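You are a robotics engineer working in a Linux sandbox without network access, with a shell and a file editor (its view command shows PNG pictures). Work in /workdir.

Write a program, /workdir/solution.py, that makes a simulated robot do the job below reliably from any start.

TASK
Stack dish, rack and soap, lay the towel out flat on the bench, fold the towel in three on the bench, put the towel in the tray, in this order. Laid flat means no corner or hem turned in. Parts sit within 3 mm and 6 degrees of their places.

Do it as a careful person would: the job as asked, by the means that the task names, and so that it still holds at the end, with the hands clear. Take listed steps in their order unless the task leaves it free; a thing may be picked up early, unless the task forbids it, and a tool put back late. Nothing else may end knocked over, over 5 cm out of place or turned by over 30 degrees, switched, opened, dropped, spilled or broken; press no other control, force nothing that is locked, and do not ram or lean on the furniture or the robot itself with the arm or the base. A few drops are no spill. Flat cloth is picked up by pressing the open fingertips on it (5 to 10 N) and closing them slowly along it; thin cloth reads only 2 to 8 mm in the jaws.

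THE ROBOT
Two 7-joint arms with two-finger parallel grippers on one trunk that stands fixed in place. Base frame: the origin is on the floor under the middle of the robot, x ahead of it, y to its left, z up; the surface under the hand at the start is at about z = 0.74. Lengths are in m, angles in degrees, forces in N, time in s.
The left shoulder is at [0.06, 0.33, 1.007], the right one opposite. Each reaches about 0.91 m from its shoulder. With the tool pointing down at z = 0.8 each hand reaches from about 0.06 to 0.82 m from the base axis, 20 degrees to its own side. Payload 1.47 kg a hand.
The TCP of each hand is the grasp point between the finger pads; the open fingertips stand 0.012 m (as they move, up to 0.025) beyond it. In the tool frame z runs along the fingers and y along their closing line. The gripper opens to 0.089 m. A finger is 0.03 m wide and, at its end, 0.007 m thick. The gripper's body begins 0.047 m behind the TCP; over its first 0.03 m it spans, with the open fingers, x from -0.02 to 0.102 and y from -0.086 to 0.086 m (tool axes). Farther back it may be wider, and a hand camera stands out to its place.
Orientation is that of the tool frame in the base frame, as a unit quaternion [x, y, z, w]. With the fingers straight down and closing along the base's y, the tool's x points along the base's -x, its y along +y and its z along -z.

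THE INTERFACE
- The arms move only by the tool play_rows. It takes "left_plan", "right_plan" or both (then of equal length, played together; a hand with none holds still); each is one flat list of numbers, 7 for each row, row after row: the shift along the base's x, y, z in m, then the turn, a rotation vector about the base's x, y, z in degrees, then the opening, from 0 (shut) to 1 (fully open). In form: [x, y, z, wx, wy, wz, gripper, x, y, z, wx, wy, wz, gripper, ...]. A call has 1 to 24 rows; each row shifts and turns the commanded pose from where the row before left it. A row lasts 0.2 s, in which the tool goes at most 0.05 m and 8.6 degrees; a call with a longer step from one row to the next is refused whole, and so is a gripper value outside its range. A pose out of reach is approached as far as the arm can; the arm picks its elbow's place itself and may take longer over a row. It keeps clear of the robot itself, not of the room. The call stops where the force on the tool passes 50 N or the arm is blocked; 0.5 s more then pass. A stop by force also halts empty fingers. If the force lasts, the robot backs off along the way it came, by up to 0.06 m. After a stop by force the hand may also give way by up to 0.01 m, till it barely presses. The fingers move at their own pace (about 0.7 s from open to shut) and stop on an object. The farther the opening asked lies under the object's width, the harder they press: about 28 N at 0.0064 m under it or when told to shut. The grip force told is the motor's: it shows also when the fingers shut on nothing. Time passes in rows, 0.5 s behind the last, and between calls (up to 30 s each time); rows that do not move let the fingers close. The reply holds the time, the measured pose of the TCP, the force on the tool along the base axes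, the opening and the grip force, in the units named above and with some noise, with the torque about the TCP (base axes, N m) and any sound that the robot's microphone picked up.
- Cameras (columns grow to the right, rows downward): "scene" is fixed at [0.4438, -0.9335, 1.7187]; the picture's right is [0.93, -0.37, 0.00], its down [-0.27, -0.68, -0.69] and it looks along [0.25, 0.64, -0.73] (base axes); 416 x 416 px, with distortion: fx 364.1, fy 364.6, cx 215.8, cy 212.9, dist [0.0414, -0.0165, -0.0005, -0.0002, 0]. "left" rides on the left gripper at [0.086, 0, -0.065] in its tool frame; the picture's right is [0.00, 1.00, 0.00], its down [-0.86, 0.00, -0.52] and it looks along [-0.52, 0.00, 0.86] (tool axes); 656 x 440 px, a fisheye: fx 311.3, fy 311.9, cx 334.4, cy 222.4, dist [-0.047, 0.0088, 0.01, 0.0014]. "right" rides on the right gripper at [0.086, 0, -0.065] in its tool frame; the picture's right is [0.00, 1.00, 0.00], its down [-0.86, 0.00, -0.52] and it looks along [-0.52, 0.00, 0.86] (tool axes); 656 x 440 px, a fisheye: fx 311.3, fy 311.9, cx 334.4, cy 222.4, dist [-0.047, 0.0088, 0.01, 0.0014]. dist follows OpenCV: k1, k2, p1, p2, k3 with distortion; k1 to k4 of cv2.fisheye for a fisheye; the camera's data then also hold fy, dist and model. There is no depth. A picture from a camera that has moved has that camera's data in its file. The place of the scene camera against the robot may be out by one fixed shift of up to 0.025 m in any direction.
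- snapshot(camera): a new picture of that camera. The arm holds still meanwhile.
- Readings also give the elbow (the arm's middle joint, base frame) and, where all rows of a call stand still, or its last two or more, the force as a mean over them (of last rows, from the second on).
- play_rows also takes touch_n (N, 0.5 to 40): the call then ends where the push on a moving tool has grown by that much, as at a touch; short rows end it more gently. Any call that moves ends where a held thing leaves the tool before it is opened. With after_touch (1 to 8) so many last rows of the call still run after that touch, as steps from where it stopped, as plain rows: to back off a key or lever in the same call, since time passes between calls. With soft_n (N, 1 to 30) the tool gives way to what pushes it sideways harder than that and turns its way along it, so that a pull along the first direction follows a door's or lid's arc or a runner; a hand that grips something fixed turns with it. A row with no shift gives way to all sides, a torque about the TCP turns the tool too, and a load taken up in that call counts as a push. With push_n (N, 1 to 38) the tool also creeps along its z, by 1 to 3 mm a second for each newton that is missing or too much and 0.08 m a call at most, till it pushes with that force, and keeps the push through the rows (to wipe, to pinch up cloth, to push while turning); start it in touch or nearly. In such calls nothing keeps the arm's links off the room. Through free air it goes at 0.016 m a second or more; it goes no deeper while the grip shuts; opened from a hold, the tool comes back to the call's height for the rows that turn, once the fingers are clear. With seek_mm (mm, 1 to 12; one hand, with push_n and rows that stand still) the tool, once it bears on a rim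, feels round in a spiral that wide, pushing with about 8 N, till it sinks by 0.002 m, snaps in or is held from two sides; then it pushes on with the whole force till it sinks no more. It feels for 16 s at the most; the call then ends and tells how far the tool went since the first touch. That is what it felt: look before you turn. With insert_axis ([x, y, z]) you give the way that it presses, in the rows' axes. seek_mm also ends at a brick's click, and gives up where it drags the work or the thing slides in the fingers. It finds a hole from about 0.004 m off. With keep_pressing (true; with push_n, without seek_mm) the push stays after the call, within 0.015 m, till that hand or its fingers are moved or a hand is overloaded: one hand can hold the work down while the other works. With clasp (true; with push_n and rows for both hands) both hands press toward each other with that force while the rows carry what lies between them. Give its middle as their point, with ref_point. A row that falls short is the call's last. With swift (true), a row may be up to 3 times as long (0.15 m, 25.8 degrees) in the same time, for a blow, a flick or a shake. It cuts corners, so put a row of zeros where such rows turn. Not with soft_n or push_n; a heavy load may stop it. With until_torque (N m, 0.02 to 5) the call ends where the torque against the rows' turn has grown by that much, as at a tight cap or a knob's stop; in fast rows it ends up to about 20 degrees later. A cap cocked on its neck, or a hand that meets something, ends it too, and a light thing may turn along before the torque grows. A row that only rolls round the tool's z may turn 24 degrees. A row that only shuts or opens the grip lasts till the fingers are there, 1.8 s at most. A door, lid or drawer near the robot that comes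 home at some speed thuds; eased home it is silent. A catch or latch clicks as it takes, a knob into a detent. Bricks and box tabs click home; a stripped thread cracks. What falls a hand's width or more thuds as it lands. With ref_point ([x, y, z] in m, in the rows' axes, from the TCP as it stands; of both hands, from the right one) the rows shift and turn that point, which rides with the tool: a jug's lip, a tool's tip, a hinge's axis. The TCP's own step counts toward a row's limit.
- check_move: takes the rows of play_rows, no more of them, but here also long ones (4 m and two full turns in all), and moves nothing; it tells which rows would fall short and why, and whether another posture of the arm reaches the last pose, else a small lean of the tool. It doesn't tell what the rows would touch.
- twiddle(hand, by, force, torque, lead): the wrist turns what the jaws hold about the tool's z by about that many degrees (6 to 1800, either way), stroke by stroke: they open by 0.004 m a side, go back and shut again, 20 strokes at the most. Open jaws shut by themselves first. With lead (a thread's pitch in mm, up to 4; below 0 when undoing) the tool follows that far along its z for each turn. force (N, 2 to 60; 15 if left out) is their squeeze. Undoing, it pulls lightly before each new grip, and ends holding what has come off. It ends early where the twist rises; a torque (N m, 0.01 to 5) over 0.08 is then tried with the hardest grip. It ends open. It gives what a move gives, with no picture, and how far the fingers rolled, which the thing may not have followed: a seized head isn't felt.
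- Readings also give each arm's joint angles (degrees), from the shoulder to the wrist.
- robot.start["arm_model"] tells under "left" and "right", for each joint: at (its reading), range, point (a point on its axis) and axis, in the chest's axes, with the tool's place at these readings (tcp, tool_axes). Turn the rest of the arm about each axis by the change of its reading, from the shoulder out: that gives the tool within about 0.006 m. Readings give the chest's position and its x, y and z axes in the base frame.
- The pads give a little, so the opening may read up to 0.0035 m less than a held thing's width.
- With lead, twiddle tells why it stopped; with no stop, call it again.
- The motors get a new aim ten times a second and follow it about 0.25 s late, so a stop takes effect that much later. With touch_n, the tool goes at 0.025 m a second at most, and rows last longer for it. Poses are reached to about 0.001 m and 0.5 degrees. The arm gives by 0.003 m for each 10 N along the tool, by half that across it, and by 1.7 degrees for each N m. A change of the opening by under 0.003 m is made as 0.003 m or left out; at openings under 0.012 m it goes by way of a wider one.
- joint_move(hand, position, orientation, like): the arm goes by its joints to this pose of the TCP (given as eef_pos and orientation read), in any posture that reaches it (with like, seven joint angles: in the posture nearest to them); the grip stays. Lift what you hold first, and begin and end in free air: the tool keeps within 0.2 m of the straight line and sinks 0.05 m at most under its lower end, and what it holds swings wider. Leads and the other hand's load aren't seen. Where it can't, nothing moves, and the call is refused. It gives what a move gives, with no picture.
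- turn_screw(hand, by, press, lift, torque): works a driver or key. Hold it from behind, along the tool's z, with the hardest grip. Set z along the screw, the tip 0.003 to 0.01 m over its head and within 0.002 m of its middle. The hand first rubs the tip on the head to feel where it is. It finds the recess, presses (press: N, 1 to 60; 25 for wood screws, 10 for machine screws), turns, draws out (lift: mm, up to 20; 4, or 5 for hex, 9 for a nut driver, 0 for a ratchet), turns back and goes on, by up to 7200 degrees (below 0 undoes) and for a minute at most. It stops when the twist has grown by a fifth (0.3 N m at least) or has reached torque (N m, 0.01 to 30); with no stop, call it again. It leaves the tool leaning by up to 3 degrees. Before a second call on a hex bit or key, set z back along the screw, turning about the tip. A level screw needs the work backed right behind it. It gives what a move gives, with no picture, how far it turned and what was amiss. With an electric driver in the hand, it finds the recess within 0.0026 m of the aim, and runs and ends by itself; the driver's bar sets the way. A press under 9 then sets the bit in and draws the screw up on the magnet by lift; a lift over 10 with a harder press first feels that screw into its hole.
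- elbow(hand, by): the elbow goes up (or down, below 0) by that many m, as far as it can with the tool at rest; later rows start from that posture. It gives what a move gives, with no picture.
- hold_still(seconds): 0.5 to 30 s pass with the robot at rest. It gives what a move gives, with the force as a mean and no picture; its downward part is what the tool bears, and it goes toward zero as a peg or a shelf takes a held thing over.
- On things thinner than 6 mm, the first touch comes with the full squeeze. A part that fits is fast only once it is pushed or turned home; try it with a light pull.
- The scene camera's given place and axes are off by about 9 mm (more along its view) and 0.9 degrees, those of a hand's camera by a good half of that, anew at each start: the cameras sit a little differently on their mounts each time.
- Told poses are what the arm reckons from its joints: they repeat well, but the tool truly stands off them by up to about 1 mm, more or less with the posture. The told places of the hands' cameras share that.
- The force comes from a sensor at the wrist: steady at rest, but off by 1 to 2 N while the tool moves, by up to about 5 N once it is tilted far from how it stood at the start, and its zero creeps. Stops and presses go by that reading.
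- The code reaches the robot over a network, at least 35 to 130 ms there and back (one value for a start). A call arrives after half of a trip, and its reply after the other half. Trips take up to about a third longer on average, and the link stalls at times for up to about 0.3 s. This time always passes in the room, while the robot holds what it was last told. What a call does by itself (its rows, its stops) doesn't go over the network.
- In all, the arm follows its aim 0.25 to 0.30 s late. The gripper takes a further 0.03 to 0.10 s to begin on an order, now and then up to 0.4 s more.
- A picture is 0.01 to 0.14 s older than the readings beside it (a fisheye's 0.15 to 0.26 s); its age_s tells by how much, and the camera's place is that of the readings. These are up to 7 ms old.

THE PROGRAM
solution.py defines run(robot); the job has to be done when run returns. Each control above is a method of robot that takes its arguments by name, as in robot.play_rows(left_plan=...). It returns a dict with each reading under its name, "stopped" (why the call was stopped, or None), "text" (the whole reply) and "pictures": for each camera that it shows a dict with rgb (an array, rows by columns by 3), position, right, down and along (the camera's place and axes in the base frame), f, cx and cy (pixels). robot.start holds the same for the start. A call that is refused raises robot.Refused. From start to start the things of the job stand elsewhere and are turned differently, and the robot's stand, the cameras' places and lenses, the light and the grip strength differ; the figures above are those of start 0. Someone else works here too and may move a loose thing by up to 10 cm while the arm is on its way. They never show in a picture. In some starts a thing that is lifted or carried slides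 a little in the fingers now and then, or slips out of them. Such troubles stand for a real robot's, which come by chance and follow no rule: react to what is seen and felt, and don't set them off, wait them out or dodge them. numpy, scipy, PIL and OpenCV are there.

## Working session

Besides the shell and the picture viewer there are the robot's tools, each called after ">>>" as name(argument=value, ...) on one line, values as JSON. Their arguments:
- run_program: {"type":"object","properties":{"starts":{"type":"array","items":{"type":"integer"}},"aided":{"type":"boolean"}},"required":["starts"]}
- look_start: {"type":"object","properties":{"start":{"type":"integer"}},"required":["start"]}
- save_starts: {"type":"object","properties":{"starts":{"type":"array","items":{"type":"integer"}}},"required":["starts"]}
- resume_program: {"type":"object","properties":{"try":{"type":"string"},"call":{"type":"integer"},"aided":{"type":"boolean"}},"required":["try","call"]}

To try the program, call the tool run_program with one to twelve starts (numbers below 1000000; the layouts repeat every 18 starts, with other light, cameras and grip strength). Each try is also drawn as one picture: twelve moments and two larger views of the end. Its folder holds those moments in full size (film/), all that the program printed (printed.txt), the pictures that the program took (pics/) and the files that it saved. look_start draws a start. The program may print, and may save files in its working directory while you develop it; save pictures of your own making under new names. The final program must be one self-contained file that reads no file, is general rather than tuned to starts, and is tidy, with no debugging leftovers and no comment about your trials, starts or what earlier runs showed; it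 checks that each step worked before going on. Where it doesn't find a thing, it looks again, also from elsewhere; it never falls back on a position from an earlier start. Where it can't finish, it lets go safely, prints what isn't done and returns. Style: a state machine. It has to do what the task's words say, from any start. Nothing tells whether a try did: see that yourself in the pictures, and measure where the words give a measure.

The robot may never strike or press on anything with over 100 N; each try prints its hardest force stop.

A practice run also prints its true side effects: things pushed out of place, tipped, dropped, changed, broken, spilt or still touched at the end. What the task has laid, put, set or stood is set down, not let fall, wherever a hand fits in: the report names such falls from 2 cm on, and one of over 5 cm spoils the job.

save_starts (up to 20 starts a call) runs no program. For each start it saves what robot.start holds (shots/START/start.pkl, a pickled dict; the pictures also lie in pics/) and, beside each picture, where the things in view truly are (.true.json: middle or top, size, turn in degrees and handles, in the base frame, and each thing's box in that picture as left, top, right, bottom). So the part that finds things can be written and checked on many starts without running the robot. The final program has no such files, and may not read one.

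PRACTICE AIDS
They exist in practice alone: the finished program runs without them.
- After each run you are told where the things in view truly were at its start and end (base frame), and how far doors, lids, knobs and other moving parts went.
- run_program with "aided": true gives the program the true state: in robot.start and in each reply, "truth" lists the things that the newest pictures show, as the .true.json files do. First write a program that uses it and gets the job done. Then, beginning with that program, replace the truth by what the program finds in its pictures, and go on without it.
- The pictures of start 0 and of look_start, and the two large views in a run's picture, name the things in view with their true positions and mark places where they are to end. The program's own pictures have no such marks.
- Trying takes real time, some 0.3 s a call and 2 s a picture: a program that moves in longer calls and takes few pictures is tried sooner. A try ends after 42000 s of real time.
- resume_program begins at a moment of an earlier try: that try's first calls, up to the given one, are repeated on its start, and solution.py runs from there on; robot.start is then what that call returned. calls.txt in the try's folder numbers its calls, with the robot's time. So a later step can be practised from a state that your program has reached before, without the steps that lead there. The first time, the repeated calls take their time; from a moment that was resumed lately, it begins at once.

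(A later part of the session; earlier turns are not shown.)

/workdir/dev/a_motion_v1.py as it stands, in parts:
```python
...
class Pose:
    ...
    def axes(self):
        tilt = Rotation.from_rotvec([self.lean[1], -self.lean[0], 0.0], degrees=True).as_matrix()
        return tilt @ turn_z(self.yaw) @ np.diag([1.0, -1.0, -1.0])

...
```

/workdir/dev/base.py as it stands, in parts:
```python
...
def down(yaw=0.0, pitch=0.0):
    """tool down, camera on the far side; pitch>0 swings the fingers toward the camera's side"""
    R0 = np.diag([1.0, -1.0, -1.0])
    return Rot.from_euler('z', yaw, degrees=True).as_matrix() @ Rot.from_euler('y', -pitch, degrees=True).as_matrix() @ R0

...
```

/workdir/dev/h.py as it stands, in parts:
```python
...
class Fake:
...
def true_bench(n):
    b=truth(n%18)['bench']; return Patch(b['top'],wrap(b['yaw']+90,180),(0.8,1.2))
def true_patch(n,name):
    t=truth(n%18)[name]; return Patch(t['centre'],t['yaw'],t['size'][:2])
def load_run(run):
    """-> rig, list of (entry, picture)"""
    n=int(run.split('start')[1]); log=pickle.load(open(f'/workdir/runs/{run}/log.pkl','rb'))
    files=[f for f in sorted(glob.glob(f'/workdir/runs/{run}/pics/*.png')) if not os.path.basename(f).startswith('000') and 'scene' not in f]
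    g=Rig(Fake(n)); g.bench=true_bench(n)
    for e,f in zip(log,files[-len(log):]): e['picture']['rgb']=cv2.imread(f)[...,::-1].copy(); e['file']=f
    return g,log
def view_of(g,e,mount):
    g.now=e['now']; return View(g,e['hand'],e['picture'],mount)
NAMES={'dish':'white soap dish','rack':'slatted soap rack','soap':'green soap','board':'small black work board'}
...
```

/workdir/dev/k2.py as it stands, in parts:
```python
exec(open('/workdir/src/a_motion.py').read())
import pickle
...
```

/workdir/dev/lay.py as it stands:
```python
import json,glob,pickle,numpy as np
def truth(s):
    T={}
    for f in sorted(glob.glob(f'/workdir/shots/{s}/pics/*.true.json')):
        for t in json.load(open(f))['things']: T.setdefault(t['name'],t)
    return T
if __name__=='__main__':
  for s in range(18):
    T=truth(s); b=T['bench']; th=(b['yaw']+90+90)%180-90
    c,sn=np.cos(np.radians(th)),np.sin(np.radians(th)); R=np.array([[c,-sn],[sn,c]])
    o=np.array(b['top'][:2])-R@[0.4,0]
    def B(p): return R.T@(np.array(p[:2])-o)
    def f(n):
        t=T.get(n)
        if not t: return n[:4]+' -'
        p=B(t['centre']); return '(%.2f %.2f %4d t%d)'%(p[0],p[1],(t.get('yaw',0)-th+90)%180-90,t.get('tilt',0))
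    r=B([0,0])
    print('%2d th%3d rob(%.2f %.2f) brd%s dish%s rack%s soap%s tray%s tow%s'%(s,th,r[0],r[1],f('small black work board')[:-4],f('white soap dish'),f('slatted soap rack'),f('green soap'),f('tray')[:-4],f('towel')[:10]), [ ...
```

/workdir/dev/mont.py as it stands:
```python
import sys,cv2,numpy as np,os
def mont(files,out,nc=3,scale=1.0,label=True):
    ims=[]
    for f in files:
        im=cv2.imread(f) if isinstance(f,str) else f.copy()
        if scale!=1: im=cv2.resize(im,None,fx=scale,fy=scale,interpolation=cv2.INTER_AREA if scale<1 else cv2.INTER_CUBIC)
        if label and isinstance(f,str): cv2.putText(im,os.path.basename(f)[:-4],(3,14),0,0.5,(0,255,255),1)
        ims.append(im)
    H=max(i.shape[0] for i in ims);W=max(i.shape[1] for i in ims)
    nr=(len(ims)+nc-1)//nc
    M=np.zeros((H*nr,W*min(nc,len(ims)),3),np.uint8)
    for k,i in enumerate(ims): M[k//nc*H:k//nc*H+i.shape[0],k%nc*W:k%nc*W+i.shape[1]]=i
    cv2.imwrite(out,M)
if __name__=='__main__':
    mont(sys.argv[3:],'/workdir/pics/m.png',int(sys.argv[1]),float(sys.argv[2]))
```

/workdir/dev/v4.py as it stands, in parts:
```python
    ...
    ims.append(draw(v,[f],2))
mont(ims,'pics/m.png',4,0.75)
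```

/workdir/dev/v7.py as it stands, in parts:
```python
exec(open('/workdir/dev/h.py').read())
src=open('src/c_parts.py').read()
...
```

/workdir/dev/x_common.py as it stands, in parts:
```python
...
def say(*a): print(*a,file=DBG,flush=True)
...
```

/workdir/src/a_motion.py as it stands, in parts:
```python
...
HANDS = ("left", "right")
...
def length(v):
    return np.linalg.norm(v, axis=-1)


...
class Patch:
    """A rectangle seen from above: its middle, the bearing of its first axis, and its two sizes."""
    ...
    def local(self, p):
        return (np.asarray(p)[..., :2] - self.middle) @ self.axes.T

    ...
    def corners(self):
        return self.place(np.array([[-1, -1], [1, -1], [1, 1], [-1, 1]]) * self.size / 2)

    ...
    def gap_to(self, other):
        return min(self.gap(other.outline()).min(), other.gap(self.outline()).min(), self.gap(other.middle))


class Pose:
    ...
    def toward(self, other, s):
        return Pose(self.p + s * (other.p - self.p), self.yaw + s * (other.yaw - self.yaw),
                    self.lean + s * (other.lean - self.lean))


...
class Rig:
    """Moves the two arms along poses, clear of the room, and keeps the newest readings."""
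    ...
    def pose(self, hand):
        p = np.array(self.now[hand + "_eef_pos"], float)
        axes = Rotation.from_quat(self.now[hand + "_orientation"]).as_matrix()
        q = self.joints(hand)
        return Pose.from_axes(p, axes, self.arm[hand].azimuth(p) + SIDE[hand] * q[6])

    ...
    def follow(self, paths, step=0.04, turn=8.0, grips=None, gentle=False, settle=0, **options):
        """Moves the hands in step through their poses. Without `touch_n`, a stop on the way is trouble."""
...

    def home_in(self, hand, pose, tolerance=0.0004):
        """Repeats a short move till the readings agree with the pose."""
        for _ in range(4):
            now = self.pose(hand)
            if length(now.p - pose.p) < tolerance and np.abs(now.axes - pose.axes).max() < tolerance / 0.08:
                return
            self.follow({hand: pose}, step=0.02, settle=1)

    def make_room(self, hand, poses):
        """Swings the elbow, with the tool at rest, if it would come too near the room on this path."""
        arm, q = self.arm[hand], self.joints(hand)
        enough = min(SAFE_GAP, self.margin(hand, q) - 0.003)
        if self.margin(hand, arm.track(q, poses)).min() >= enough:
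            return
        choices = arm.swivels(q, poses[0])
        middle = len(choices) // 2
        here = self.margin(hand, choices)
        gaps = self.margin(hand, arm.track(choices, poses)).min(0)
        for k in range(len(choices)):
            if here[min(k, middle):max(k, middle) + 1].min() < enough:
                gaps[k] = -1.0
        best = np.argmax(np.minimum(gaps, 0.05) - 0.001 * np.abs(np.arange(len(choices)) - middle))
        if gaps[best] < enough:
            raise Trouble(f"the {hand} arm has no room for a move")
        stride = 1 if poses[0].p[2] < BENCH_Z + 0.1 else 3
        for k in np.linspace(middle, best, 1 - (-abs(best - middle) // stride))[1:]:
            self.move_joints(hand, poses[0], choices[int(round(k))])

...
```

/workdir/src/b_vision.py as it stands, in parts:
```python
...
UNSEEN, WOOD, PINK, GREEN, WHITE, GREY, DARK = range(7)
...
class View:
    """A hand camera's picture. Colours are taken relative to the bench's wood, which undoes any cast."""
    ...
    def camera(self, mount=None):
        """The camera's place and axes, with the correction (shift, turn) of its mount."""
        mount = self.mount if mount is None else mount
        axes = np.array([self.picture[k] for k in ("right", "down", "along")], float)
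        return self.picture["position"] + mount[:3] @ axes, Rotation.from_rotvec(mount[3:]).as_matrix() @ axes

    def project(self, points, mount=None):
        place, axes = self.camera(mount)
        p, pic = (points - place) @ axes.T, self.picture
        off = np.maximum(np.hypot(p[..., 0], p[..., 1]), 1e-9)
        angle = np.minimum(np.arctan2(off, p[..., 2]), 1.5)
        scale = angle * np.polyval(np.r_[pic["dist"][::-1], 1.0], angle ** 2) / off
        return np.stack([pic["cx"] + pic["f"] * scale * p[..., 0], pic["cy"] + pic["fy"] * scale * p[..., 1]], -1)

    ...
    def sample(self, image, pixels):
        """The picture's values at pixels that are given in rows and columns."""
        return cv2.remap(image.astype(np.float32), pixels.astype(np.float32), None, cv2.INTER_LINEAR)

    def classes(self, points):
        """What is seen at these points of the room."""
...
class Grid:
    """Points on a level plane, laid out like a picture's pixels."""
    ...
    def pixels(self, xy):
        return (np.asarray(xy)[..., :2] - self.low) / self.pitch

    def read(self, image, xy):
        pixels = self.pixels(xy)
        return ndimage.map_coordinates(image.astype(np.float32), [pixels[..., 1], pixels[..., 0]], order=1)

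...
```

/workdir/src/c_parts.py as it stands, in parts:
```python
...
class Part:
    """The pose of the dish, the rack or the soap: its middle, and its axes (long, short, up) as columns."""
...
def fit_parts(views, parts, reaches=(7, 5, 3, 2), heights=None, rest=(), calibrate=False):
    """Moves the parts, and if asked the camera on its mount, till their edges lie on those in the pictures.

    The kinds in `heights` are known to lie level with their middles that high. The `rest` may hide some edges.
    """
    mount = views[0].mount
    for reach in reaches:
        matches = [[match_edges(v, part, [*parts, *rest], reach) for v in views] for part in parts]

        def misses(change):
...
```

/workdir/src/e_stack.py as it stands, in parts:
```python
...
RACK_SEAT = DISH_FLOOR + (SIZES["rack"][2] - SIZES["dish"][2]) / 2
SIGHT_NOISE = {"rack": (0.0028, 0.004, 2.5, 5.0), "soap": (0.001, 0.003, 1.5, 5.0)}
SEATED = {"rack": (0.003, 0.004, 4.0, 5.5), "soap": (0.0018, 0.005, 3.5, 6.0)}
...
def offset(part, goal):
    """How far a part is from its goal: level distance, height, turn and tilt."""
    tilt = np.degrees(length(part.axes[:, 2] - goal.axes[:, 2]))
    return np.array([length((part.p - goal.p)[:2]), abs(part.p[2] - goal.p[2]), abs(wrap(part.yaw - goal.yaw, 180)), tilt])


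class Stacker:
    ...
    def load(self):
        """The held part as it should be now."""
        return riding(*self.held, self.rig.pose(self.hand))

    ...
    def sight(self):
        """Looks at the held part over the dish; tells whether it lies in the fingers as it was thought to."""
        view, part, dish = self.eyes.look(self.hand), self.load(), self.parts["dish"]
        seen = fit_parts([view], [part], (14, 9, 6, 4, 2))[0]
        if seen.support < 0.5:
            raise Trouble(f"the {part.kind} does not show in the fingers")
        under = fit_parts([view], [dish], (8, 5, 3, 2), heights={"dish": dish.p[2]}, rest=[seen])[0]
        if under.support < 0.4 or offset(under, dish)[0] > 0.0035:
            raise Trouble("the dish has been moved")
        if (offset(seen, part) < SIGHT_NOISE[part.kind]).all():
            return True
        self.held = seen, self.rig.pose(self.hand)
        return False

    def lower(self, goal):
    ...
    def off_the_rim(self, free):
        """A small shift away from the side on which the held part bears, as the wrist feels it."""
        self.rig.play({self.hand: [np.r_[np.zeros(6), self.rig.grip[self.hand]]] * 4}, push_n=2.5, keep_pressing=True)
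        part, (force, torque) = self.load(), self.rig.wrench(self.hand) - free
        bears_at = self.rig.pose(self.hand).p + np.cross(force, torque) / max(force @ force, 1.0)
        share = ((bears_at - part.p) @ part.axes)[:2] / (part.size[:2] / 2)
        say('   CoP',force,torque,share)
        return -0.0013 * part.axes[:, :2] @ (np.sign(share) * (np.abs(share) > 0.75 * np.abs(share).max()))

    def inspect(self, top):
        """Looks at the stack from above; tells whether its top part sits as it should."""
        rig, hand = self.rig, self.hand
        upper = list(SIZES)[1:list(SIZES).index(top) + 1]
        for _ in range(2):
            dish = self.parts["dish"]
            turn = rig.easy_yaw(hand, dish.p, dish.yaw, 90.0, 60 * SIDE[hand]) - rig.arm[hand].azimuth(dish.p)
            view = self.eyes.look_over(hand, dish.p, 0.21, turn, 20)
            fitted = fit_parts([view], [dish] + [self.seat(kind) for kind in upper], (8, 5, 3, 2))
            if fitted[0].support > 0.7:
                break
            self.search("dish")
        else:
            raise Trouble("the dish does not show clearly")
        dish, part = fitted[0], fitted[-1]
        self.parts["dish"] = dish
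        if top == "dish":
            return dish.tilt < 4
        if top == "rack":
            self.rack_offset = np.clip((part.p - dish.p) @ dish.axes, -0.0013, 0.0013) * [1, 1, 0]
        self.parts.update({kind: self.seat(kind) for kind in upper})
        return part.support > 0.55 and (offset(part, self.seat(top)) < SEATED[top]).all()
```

```bash
cd /workdir && python3 - <<'EOF'
p='src/e_stack.py'; s=open(p).read()
s=s.replace('''        if (offset(seen, part) < SIGHT_NOISE[part.kind]).all():
            return True
        self.held = seen, self.rig.pose(self.hand)
        return False
''','''        slid = offset(seen, part) > SIGHT_NOISE[part.kind]
        if slid.any():
            self.held = Part(part.kind, seen.p, (seen if slid[2:].any() else part).axes, held=True), self.rig.pose(self.hand)
        return not slid.any()
''')
s=s.replace('"rack": (0.0028, 0.004, 2.5, 5.0)','"rack": (0.0026, 0.003, 2.5, 6.0)')
a=s.index("        say('   CoP'"); b=s.index("    def inspect(self")
s=s[:a]+'''        return -0.0013 * part.axes[:, :2] @ np.clip(share * np.abs(share), -1.0, 1.0)

'''+s[b:]
s=s.replace("push_n=2.5, keep_pressing=True)","push_n=3, keep_pressing=True)")
open(p,'w').write(s)
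p='src/a_motion.py'; s=open(p).read()
a=s.index("    def home_in("); b=s.index("    def make_room(")
s=s[:a]+'''    def home_in(self, hand, pose, tolerance=0.0005):
        """Closes in on a pose by short moves till the readings agree with it."""
        for _ in range(4):
            now = self.pose(hand)
            if length((now.p - pose.p) * [1, 1, 0.3]) < tolerance and np.abs(now.axes - pose.axes).max() < tolerance / 0.08:
                return
            self.follow({hand: now.toward(pose, 0.6)}, step=0.02, settle=1)

'''+s[b:]
open(p,'w').write(s)
EOF
cat dev/e1.py | head -150
```

```text
def run(robot):
    g=Rig(robot)
    k=np.array([0.584,-0.069]); d=np.array([-1.0,0.0])
    for inset,op,yaw in ((0.035,0.85,0),(0.045,1.0,0),(0.025,0.8,90)):
        P=Pose(at(k+inset*d,0.82),yaw)
        g.follow({'left':P},grips={'left':op})
        xpinch(g,{'left':P},op,z=0.768)
        robot.snapshot(camera='left')
        g.follow({'left':P.moved_to(at(P.p,0.80))}); tell(g,'left')
        t=tw(robot.snapshot(camera='left'))
        if g.opening('left')>0.002: break
        k=np.array(t['own_corners'][1][:2])
    g.follow({'left':[Pose([0.50,0.03,1.0],30),Pose([0.33,0.07,1.20],45)],'right':[Pose([0.45,-0.14,1.0],-30),Pose([0.33,-0.13,1.20],-45)]},gentle=True); tell(g,*HANDS)
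    for i in range(5):
        g.follow({h:g.pose(h).shifted(dy=SIDE[h]*0.008) for h in HANDS}); tell(g,*HANDS)
        if abs(g.force('left')[1]-g.force('right')[1])>2.5: break
    tw(robot.snapshot(camera='scene'))
    y={h:g.pose(h).p[1] for h in HANDS}
    g.follow({h:[Pose([0.35,y[h],1.12],45*SIDE[h]),Pose([0.68,y[h],0.82],45*SIDE[h],(10,0)),Pose([0.725,y[h],0.772],45*SIDE[h],(10,0))] for h in HANDS},step=0.03,gentle=True); tell(g,*HANDS)
    g.set_grip({h:0.5 for h in HANDS})
    g.follow({h:g.pose(h).shifted(dz=0.08) for h in HANDS},grips={h:1 for h in HANDS})
    g.follow({'right':Pose([0.45,-0.3,1.05]),'left':above(g,'left',[0.54,0],0.42)})
    tw(robot.snapshot(camera='left'))
    g.wait(0.5); tell(g,*HANDS)
```

```bash
cd /workdir && cat dev/base.py | head -60; cat dev/e4.py dev/e5.py; python3 - <<'EOF'
import json
t=[x for x in json.load(open('/workdir/shots/0/pics/000_left.true.json')) if x['name']=='towel'] if False else None
import glob
f=glob.glob('/workdir/shots/0/pics/*left.true.json')[0]; d=json.load(open(f)); d=d if isinstance(d,list) else d.get('things',d)
for x in d:
    if x['name'] in('towel','tray','tray inside'): print(x)
EOF
```

```text
import time, pickle
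import numpy as np, cv2
from scipy.spatial.transform import Rotation as Rot

def down(yaw=0.0, pitch=0.0):
    """tool down, camera on the far side; pitch>0 swings the fingers toward the camera's side"""
    R0 = np.diag([1.0, -1.0, -1.0])
    return Rot.from_euler('z', yaw, degrees=True).as_matrix() @ Rot.from_euler('y', -pitch, degrees=True).as_matrix() @ R0

ST0={'arm_model': {'left': {'at': [-40.12, -15.2, 33.94, 121.06, 8.85, 71.78, 170.12], 'range': [[-175.0, 175.0], [-116.0, 118.0], [-175.0, 175.0], [-3.0, 181.0], [-175.0, 175.0], [-95.0, 178.0], [-175.0, 175.0]], 'point': [[0.06, 0.33, 0.0], [0.06, 0.33, 0.0], [0.0013, 0.2805, 0.2828], [0.0523, 0.2852, 0.2942], [0.3985, 0.3335, 0.2602], [0.3985, 0.3335, 0.2602], [0.4734, 0.3466, 0.1633]], 'axis': [[0.0, 0.0, -1.0], [-0.6443, 0.7647, 0.0], [0.2005, 0.1689, -0.965], [-0.1226, 0.9816, 0.1463], [-0.9361, -0.1633, 0.3116], [-0.1719, 0.9851, 0.0001], [-0.001, -0.0002, 1.0]], 'slides': [False, False, False, False, False, False, False], 'tcp': [0.4736, 0.3466, 0.0135], 'tool_axes': [[-1.0, -0.0003, -0.001], [-0.0003, 1.0, 0.0002], [0.001, 0.0002, -1.0]]}, 'right': {'at': [53.6, -19.42, -15.8, 118.78, -5.28, 80.0, -140.41], 'range': [[-175.0, 175.0], [-116.0, 118.0], [-175.0, 175.0], [-3.0, 181.0], [-175.0, 175.0], [-95.0, 178.0], [-175.0, 175.0]], 'point': [[0.06, -0.33, 0.0], [0.06, -0.33, 0.0], [0.0022, -0.4084, 0.2763], [0.042, -0.3785, 0.2931], [0.3168, -0.1606, 0.3096], [0.3168, -0.1606, 0.3096], [0.3754, -0.1122, 0.2126]], 'axis': [[0.0, 0.0, 1.0], [-0.8049, 0.5934, 0.0], [-0.1972, -0.2676, 0.9431], [-0.6222, 0.7776, 0.0905], [0.759, 0.6275, -0.1738], [-0.6372, 0.7707, -0.0001], [-0.0001, -0.0002, -1.0]], 'slides': [False, False, False, False, False, False, False], 'tcp': [0.3754, -0.1122, 0.0628], 'tool_axes': [[-1.0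, 0.0002, 0.0001], [0.0002, 1.0, -0.0002], [-0.0001, -0.0002, -1.0]]}}, 'chest position': [-0.0001, -0.0001, 1.0071], 'chest axes': [[1.0, -0.0004, 0.0], [0.0004, 1.0, 0.0], [0.0, 0.0, 1.0]]}
class Bot:
    def __init__(s, robot):
        s.r = robot; s.last = robot.start; s.log = []
        s.grip = {h: min(1.0, robot.start[h+'_opening']/0.0888) if robot.start[h+'_finger_force'] < 5 else 0.0 for h in ('left','right')}
    def pos(s,h): return np.array(s.last[h+'_eef_pos'],float)
    def rot(s,h): return Rot.from_quat(s.last[h+'_orientation']).as_matrix()
    def play(s, **kw):
        t=time.time()
        s.last = s.r.play_rows(**kw)
        if s.last['stopped']: print('STOP', s.last['stopped'])
        return s.last
    def move(s, goals, step=0.04, turn=7.5, **kw):
        """goals: hand -> (pos, R, grip)"""
        d={}; n=1
        for h,(p,R,g) in goals.items():
            dp = np.zeros(3) if p is None else np.array(p)-s.pos(h)
            w = np.zeros(3) if R is None else Rot.from_matrix(R@s.rot(h).T).as_rotvec(degrees=True)
            if g is not None: s.grip[h]=g
            d[h]=(dp,w); n=max(n,int(np.ceil(np.linalg.norm(dp)/step)),int(np.ceil(np.linalg.norm(w)/turn)))
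        left=n
        while left>0:
            k=min(24,left); left-=k
            a={h+'_plan':[float(v) for v in np.tile(np.r_[dp/n,w/n,s.grip[h]],k)] for h,(dp,w) in d.items()}
            s.play(**a,**kw)
            if s.last['stopped']: break
        return s.last
    def q(s,h): return np.array(s.last[h+'_joint angles'],float)
    def kin(s,h):
        st=s.r.start if 'arm_model' in s.r.start else ST0
        return Kin(st['arm_model'][h],st['chest position'],st['chest axes'])
    def jm(s,h,p,R):
        K=s.kin(h); ref=np.array([0,0,0,90,0,90,0.])
        q,e=K.ik(np.array(p,float),R,np.array([20,10,10,110,0,60,20.]),ref)
        print('jm',h,q.round(0),round(e,4))
        s.last=s.r.joint_move(hand=h,position=[float(v) for v in p],orientation=[float(v) for v in Rot.from_matrix(R).as_quat()],like=[float(v) for v in q])
        print('   ->',s.last[h+'_joint angles'],s.last['clock'],s.last['stopped'])
    def tell(s,h):
        l=s.last
        print(l['clock'],h,l[h+'_eef_pos'],'F',l[h+'_contact_force'],'open',l[h+'_opening'],l[h+'_finger_force'],'q',l[h+'_joint angles'],[x for x in l['text'].split('\n') if 'reach' in x or 'sound' in x])
    def towel(s,r):
        for t in r.get('truth',[]):
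            if t['name']=='towel': print('   towel',t['own_corners'],t['lies_open'],t['top_z']); return t
    def truth(s,cam='scene'):
        return s.towel(s.snap(cam))
    def pinch(s,h,xy,yaw,op=0.5,n=3,force=7,pitch=0):
        R=down(yaw,pitch)
        s.move({h:([xy[0],xy[1],0.785],R,op)})
        s.move({h:([xy[0],xy[1],0.745],R,op)},touch_n=2); s.tell(h)
        plan=[]
        for o in np.linspace(op,0,n+1)[1:]: plan+=[0,0,0,0,0,0,float(o)]
def fold(g,robot,spec,travel,op,zend,peak=0.085):
    H=list(spec)
    ypinch(g,spec,op)
    r=np.linalg.norm(travel)/2; u=unit(travel)
    paths={}
    for h in H:
        p=g.pose(h); c=p.p[:2]
        paths[h]=[Pose(at(c+u*r*s,0.768+zz),p.yaw) for s,zz in ((0.1,0.025),(0.55,peak*.82),(1.0,peak),(1.5,peak*.82),(1.9,zend+0.02),(2.0,zend))]
    g.follow(paths,step=0.025); tell(g,*H); tw(robot.snapshot(camera=H[0]))
    g.set_grip({h:0.35 for h in H})
    g.follow({h:g.pose(h).shifted(dz=0.06) for h in H},step=0.02)
    g.follow({'right':Pose([0.5,-0.3,0.95]),'left':above(g,'left',[0.58,-0.02],0.33)},grips={h:1 for h in HANDS})
    return corners(robot)
def run(robot):
    g=Rig(robot)
    C=np.array([[0.759, -0.165, 0.744], [0.753, 0.114, 0.763], [0.385, 0.135, 0.743], [0.37, -0.163, 0.744]])[:,:2]
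    v=unit(C[2]-C[3]); u=-across(v); yaw=bearing(u)
    op=0.05
    spec={'left':(C[2]+0.045*u-0.025*v,yaw+90,u*op/2),'right':(C[3]+0.045*u+0.025*v,yaw-90,u*op/2)}
    C=fold(g,robot,spec,u*0.185,op,0.008)[:,:2]
    spec={'left':(C[1]-0.045*u-0.025*v,yaw+90,-u*op/2),'right':(C[0]-0.045*u+0.025*v,yaw-90,-u*op/2)}
    C=fold(g,robot,spec,-u*0.17,op,0.016)
    g.wait(0.5); tell(g,*HANDS)

    print(C)
    mid=(C[0]+C[1])/2+0.06*np.r_[u,0]
    end=C[0][:2]+0.06*u
    # end pinch, closing along v, rolled so that the outer finger is lower
    op=0.07
    P=Pose(at(end+0.024*v,0.80),yaw,v*12)
    g.follow({'left':Pose([0.5,0.25,1.0]),'right':[P.shifted(dz=0.05),P.moved_to(at(P.p,0.772))]},grips={'right':op/FULL_OPENING})
    o=op/FULL_OPENING; n=8
    g.play({'right':[np.r_[np.zeros(6),o]]*3+[np.r_[v*0.015/n,np.zeros(4),x] for x in np.linspace(o,0,n+1)[1:]]+[np.zeros(7)]},push_n=8); tell(g,'right')
    robot.snapshot(camera='right')
    p=g.pose('right')
    g.follow({'right':Pose(at(p.p[:2]+0.02*v,0.86),yaw)},step=0.025); tell(g,'right'); robot.snapshot(camera='right')
    g.follow({'right':Pose(at(p.p[:2]+0.1*v,1.07),yaw),'left':Pose([0.5,0.22,0.98],-80,heading(-80)*45)},step=0.025); tell(g,'right'); tw(robot.snapshot(camera='left'))
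    # lay in the tray: tip at far end, drag toward the robot
    t=np.array([0.519,-0.361]); a=heading(-14)
    g.follow({'right':[Pose(at(t+0.17*a,1.07),-14-90),Pose(at(t+0.14*a,1.01),-14-90),Pose(at(t-0.08*a,0.82),-14-90),Pose(at(t-0.115*a,0.78),-14-90)]},step=0.025,gentle=True); tell(g,'right')
    tw(robot.snapshot(camera='scene'))
    g.set_grip({'right':0.6})
    g.follow({'right':[g.pose('right').shifted(dz=0.08),above(g,'right',t,0.33)]},grips={'right':1})
    tw(robot.snapshot(camera='right'))
def run(robot):
    g=Rig(robot)
    C=np.array([[0.513, -0.152, 0.766], [0.509, 0.132, 0.751], [0.614, 0.126, 0.761], [0.601, -0.168, 0.769]])
    v=np.array([0.03,1.0]); u=-across(v); yaw=bearing(u)
    end=np.array([0.572,-0.168])
    # end pinch, closing along v, rolled so that the outer finger is lower
    op=0.07
    P=Pose(at(end+0.024*v,0.80),yaw,v*12)
    g.follow({'left':Pose([0.5,0.25,1.0]),'right':[P.shifted(dz=0.05),P.moved_to(at(P.p,0.772))]},grips={'right':op/FULL_OPENING})
    o=op/FULL_OPENING; n=8
    g.play({'right':[np.r_[np.zeros(6),o]]*3+[np.r_[v*0.015/n,np.zeros(4),x] for x in np.linspace(o,0,n+1)[1:]]+[np.zeros(7)]},push_n=8); tell(g,'right')
    robot.snapshot(camera='right')
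    p=g.pose('right')
    g.follow({'right':Pose(at(p.p[:2]+0.02*v,0.86),yaw)},step=0.025); tell(g,'right'); robot.snapshot(camera='right')
    g.follow({'right':Pose(at(p.p[:2]+0.1*v,1.07),yaw),'left':Pose([0.5,0.22,0.98],-80,heading(-80)*45)},step=0.025); tell(g,'right'); tw(robot.snapshot(camera='left'))
    # lay in the tray: tip at far end, drag toward the robot
    t=np.array([0.519,-0.361]); a=heading(-14)
    g.follow({'right':[Pose(at(t+0.17*a,1.07),-14-90),Pose(at(t+0.14*a,1.01),-14-90),Pose(at(t-0.08*a,0.82),-14-90),Pose(at(t-0.115*a,0.78),-14-90)]},step=0.025,gentle=True); tell(g,'right')
    tw(robot.snapshot(camera='scene'))
    g.set_grip({'right':0.6})
    g.follow({'right':[g.pose('right').shifted(dz=0.08),above(g,'right',t,0.33)]},grips={'right':1})
    tw(robot.snapshot(camera='right'))
{'name': 'towel', 'centre': [0.526, 0.056, 0.764], 'corners': [[0.435, 0.028, 0.776], [0.536, -0.074, 0.75], [0.617, 0.137, 0.743], [0.579, 0.161, 0.772]], 'top_z': 0.798, 'own_corners': [[0.499, -0.046, 0.743], [0.585, 0.03, 0.743], [0.617, 0.137, 0.743], [0.449, 0.002, 0.772]], 'lies_open': 0.21, 'box': [75, 104, 203, 234]}
{'name': 'tray inside', 'top': [0.519, -0.361, 0.745], 'size': [0.2, 0.35], 'yaw': -104.0}
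{'name': 'tray', 'centre': [0.519, -0.361, 0.754], 'size': [0.215, 0.365, 0.028], 'yaw': -104.0, 'tilt': 0, 'foot_top_z': [0.74, 0.768], 'box': [-10, 78, 66, 274]}
```

```bash
cd /workdir && cat > dev/t1.py <<'EOF'
exec(open('/workdir/dev/h.py').read())
ims=[]
for s in range(18):
    g=Rig(Fake(s)); g.bench=true_bench(s); t=truth(s)['towel']; best=None
    for h in HANDS:
        v=View(g,h,g.now['pictures'][h],np.zeros(6)); G=Grid(t['centre'],0.16,0.755,0.0012)
        px=v.project(G.points); im=v.sample(v.rgb,px); sc=(v.classes(G.points)==PINK).sum()-30*0-2e4*length(v.camera()[0][:2]-t['centre'][:2])
        if best is None or sc>best[0]: best=(sc,im)
    im=np.ascontiguousarray(best[1][...,::-1].astype(np.uint8))
    for k,c in enumerate(t['own_corners']):
        cv2.circle(im,tuple(G.pixels(c).astype(int)),4,(255,255,0) if c[2]<0.75 else (0,255,0),1)
    im=np.ascontiguousarray(im.transpose(1,0,2)[::-1,::-1]); cv2.putText(im,str(s),(3,14),0,0.5,(0,255,255),1); ims.append(im)
mont(ims,'pics/m.png',6)
EOF
python3 dev/t1.py
```

```text
(no output)
```

View /workdir/pics/m.png

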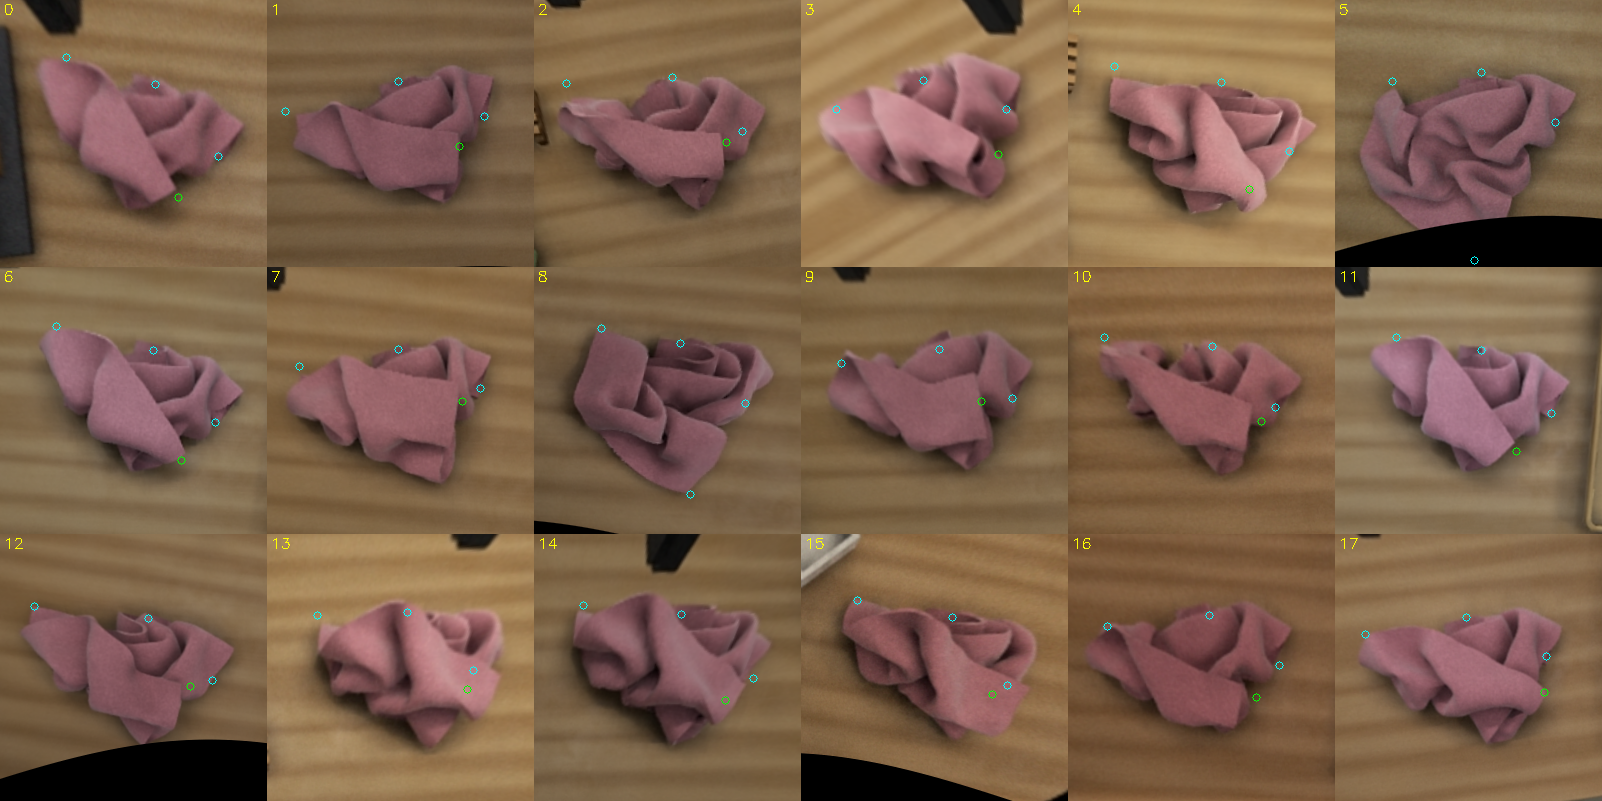

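```bash
cd /workdir && for r in 004 005 006 007; do echo $r: $(ls runs/${r}_start0/pics | grep png | sed 's/.png//' | tr '\n' ' '); done; python3 - <<'EOF'
exec(open('/workdir/dev/h.py').read())
for s in range(18):
    B=true_bench(s); f=lambda p:(B.local(np.array(p,float))+[0.4,0])
    T=true_patch(s,'tray') if 'tray' in truth(s) else None
    if T is None:
        t=truth(s)['tray inside']; T=Patch(t['top'],t['yaw'],(0.215,0.365))
    D=true_patch(s,NAMES['board']); tc=f(T.corners()); dc=f(D.corners())
    tl=tc[np.argsort(-tc[:,1])[:2]]; dr=dc[np.argsort(dc[:,1])[:2]]
    print(s,'L',f([.06,.33]).round(2),'R',f([.06,-.33]).round(2),'tray edge',tl[np.argsort(tl[:,0])].round(2).tolist(),'board edge',dr[np.argsort(dr[:,0])].round(2).tolist(),'gap %.2f'%T.gap_to(D))
EOF
```

```text
004: 030_right 038_right 043_left 044_right
005: 057_left 062_left 068_scene 072_scene 073_left 074_right
006: 084_left 090_left 102_scene 108_scene 114_left
007: 089_left 091_left 096_scene 102_left
0 L [-0.26  0.35] R [-0.22 -0.31] tray edge [[0.08, -0.17], [0.44, -0.23]] board edge [[0.07, 0.23], [0.34, 0.28]] gap 0.40
1 L [-0.16  0.34] R [-0.19 -0.32] tray edge [[0.07, -0.2], [0.43, -0.25]] board edge [[0.02, 0.3], [0.3, 0.28]] gap 0.49
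2 L [-0.23  0.37] R [-0.36 -0.27] tray edge [[0.03, -0.2], [0.4, -0.19]] board edge [[0.04, 0.28], [0.32, 0.28]] gap 0.47
3 L [-0.2   0.23] R [-0.54 -0.34] tray edge [[0.08, -0.18], [0.44, -0.26]] board edge [[0.04, 0.33], [0.32, 0.29]] gap 0.50
4 L [-0.22  0.43] R [-0.2  -0.23] tray edge [[0.02, -0.27], [0.38, -0.19]] board edge [[0.04, 0.24], [0.32, 0.28]] gap 0.48
5 L [-0.16  0.4 ] R [-0.15 -0.26] tray edge [[0.02, -0.24], [0.38, -0.22]] board edge [[0.04, 0.3], [0.32, 0.28]] gap 0.49
6 L [-0.2   0.46] R [-0.19 -0.2 ] tray edge [[0.03, -0.17], [0.4, -0.19]] board edge [[0.02, 0.28], [0.3, 0.27]] gap 0.45
7 L [-0.22  0.41] R [-0.18 -0.25] tray edge [[0.05, -0.21], [0.42, -0.18]] board edge [[0.06, 0.25], [0.34, 0.3]] gap 0.46
8 L [-0.16  0.43] R [-0.13 -0.23] tray edge [[0.03, -0.24], [0.39, -0.19]] board edge [[0.07, 0.26], [0.35, 0.32]] gap 0.49
9 L [-0.2   0.44] R [-0.24 -0.22] tray edge [[0.08, -0.14], [0.43, -0.24]] board edge [[0.04, 0.29], [0.32, 0.29]] gap 0.43
10 L [-0.21  0.42] R [-0.24 -0.24] tray edge [[0.05, -0.25], [0.41, -0.3]] board edge [[0.03, 0.33], [0.31, 0.29]] gap 0.57
11 L [-0.21  0.43] R [-0.24 -0.23] tray edge [[0.06, -0.16], [0.42, -0.21]] board edge [[0.05, 0.32], [0.33, 0.28]] gap 0.48
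12 L [-0.22  0.38] R [-0.15 -0.27] tray edge [[0.07, -0.13], [0.43, -0.18]] board edge [[0.03, 0.3], [0.31, 0.29]] gap 0.43
13 L [-0.22  0.39] R [-0.29 -0.26] tray edge [[0.07, -0.18], [0.44, -0.21]] board edge [[0.04, 0.28], [0.32, 0.28]] gap 0.46
14 L [-0.23  0.41] R [-0.26 -0.25] tray edge [[0.03, -0.22], [0.39, -0.18]] board edge [[0.03, 0.26], [0.31, 0.27]] gap 0.45
15 L [-0.27  0.42] R [-0.17 -0.23] tray edge [[0.07, -0.25], [0.43, -0.27]] board edge [[0.06, 0.32], [0.33, 0.28]] gap 0.54
16 L [-0.21  0.35] R [-0.2  -0.31] tray edge [[0.05, -0.15], [0.41, -0.2]] board edge [[0.07, 0.22], [0.34, 0.3]] gap 0.37
17 L [-0.17  0.4 ] R [-0.27 -0.25] tray edge [[0.05, -0.2], [0.41, -0.25]] board edge [[0.08, 0.3], [0.36, 0.29]] gap 0.50
```

```bash
cd /workdir && python3 dev/mont.py 4 0.72 runs/005_start0/pics/{057_left,062_left,068_scene,072_scene,073_left,074_right}.png runs/006_start0/pics/{084_left,102_scene,114_left}.png runs/007_start0/pics/{089_left,096_scene,102_left}.png
```

```text
(no output)
```

View /workdir/pics/m.png

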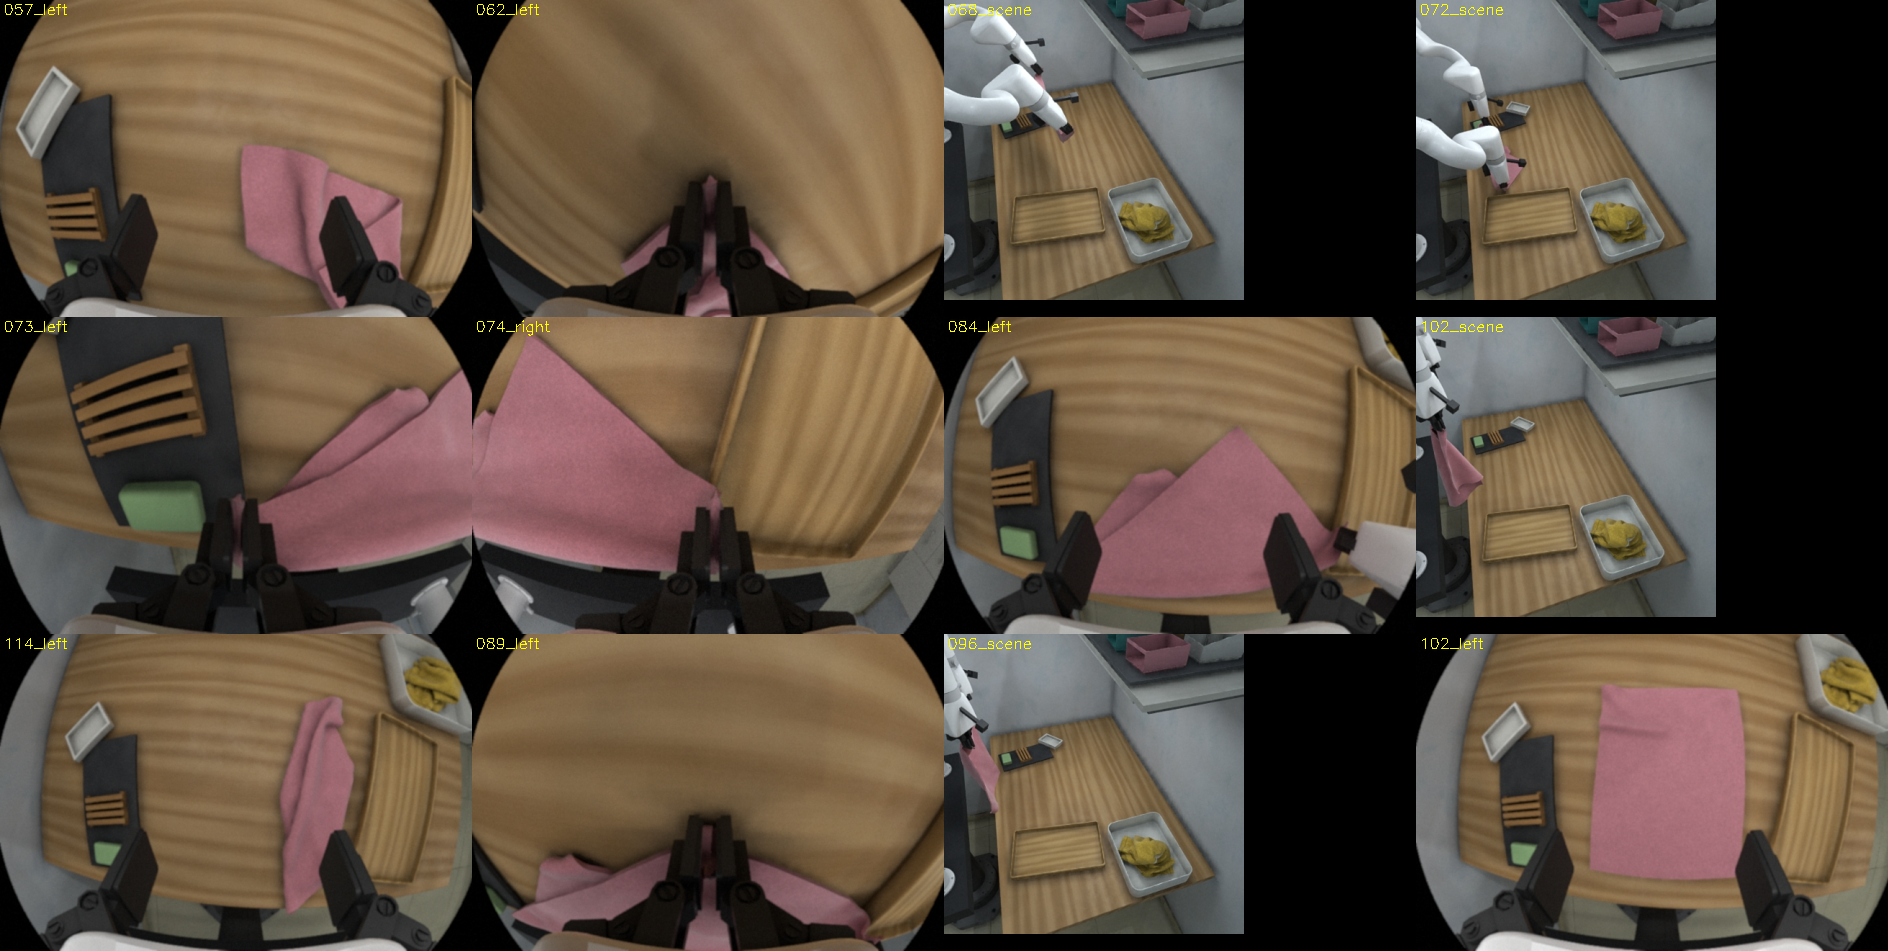

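```bash
cd /workdir
cat > dev/t2.py <<'EOF'
exec(open('/workdir/dev/h.py').read())
ims=[]
for s in (0,2,4,5,6,7,9,11,12,15):
    g,log=load_run(f'014_start{s}'); e=[x for x in log if x['tag']=='tray'][0]; v=view_of(g,e,np.zeros(6))
    t=truth(s)['tray inside']; G=Grid(t['top'],0.26,0.768,0.0016)
    im=v.sample(v.rgb,v.project(G.points)); ims.append(np.ascontiguousarray(im[...,::-1].astype(np.uint8).transpose(1,0,2)[::-1,::-1]))
    print(s,e['hand'],v.camera()[0]-t['top'])
mont(ims,'pics/m.png',5)
EOF
python3 dev/t2.py
```

```text
0 right [-0.02   0.001  0.394]
2 right [-0.018  0.     0.393]
4 right [0.001 0.031 0.393]
5 right [0.019 0.015 0.395]
6 right [ 0.008 -0.028  0.395]
7 right [-0.029 -0.007  0.394]
9 right [-0.004 -0.015  0.394]
11 right [-0.009 -0.038  0.394]
12 right [-0.028 -0.036  0.394]
15 right [-0.007  0.058  0.393]
```

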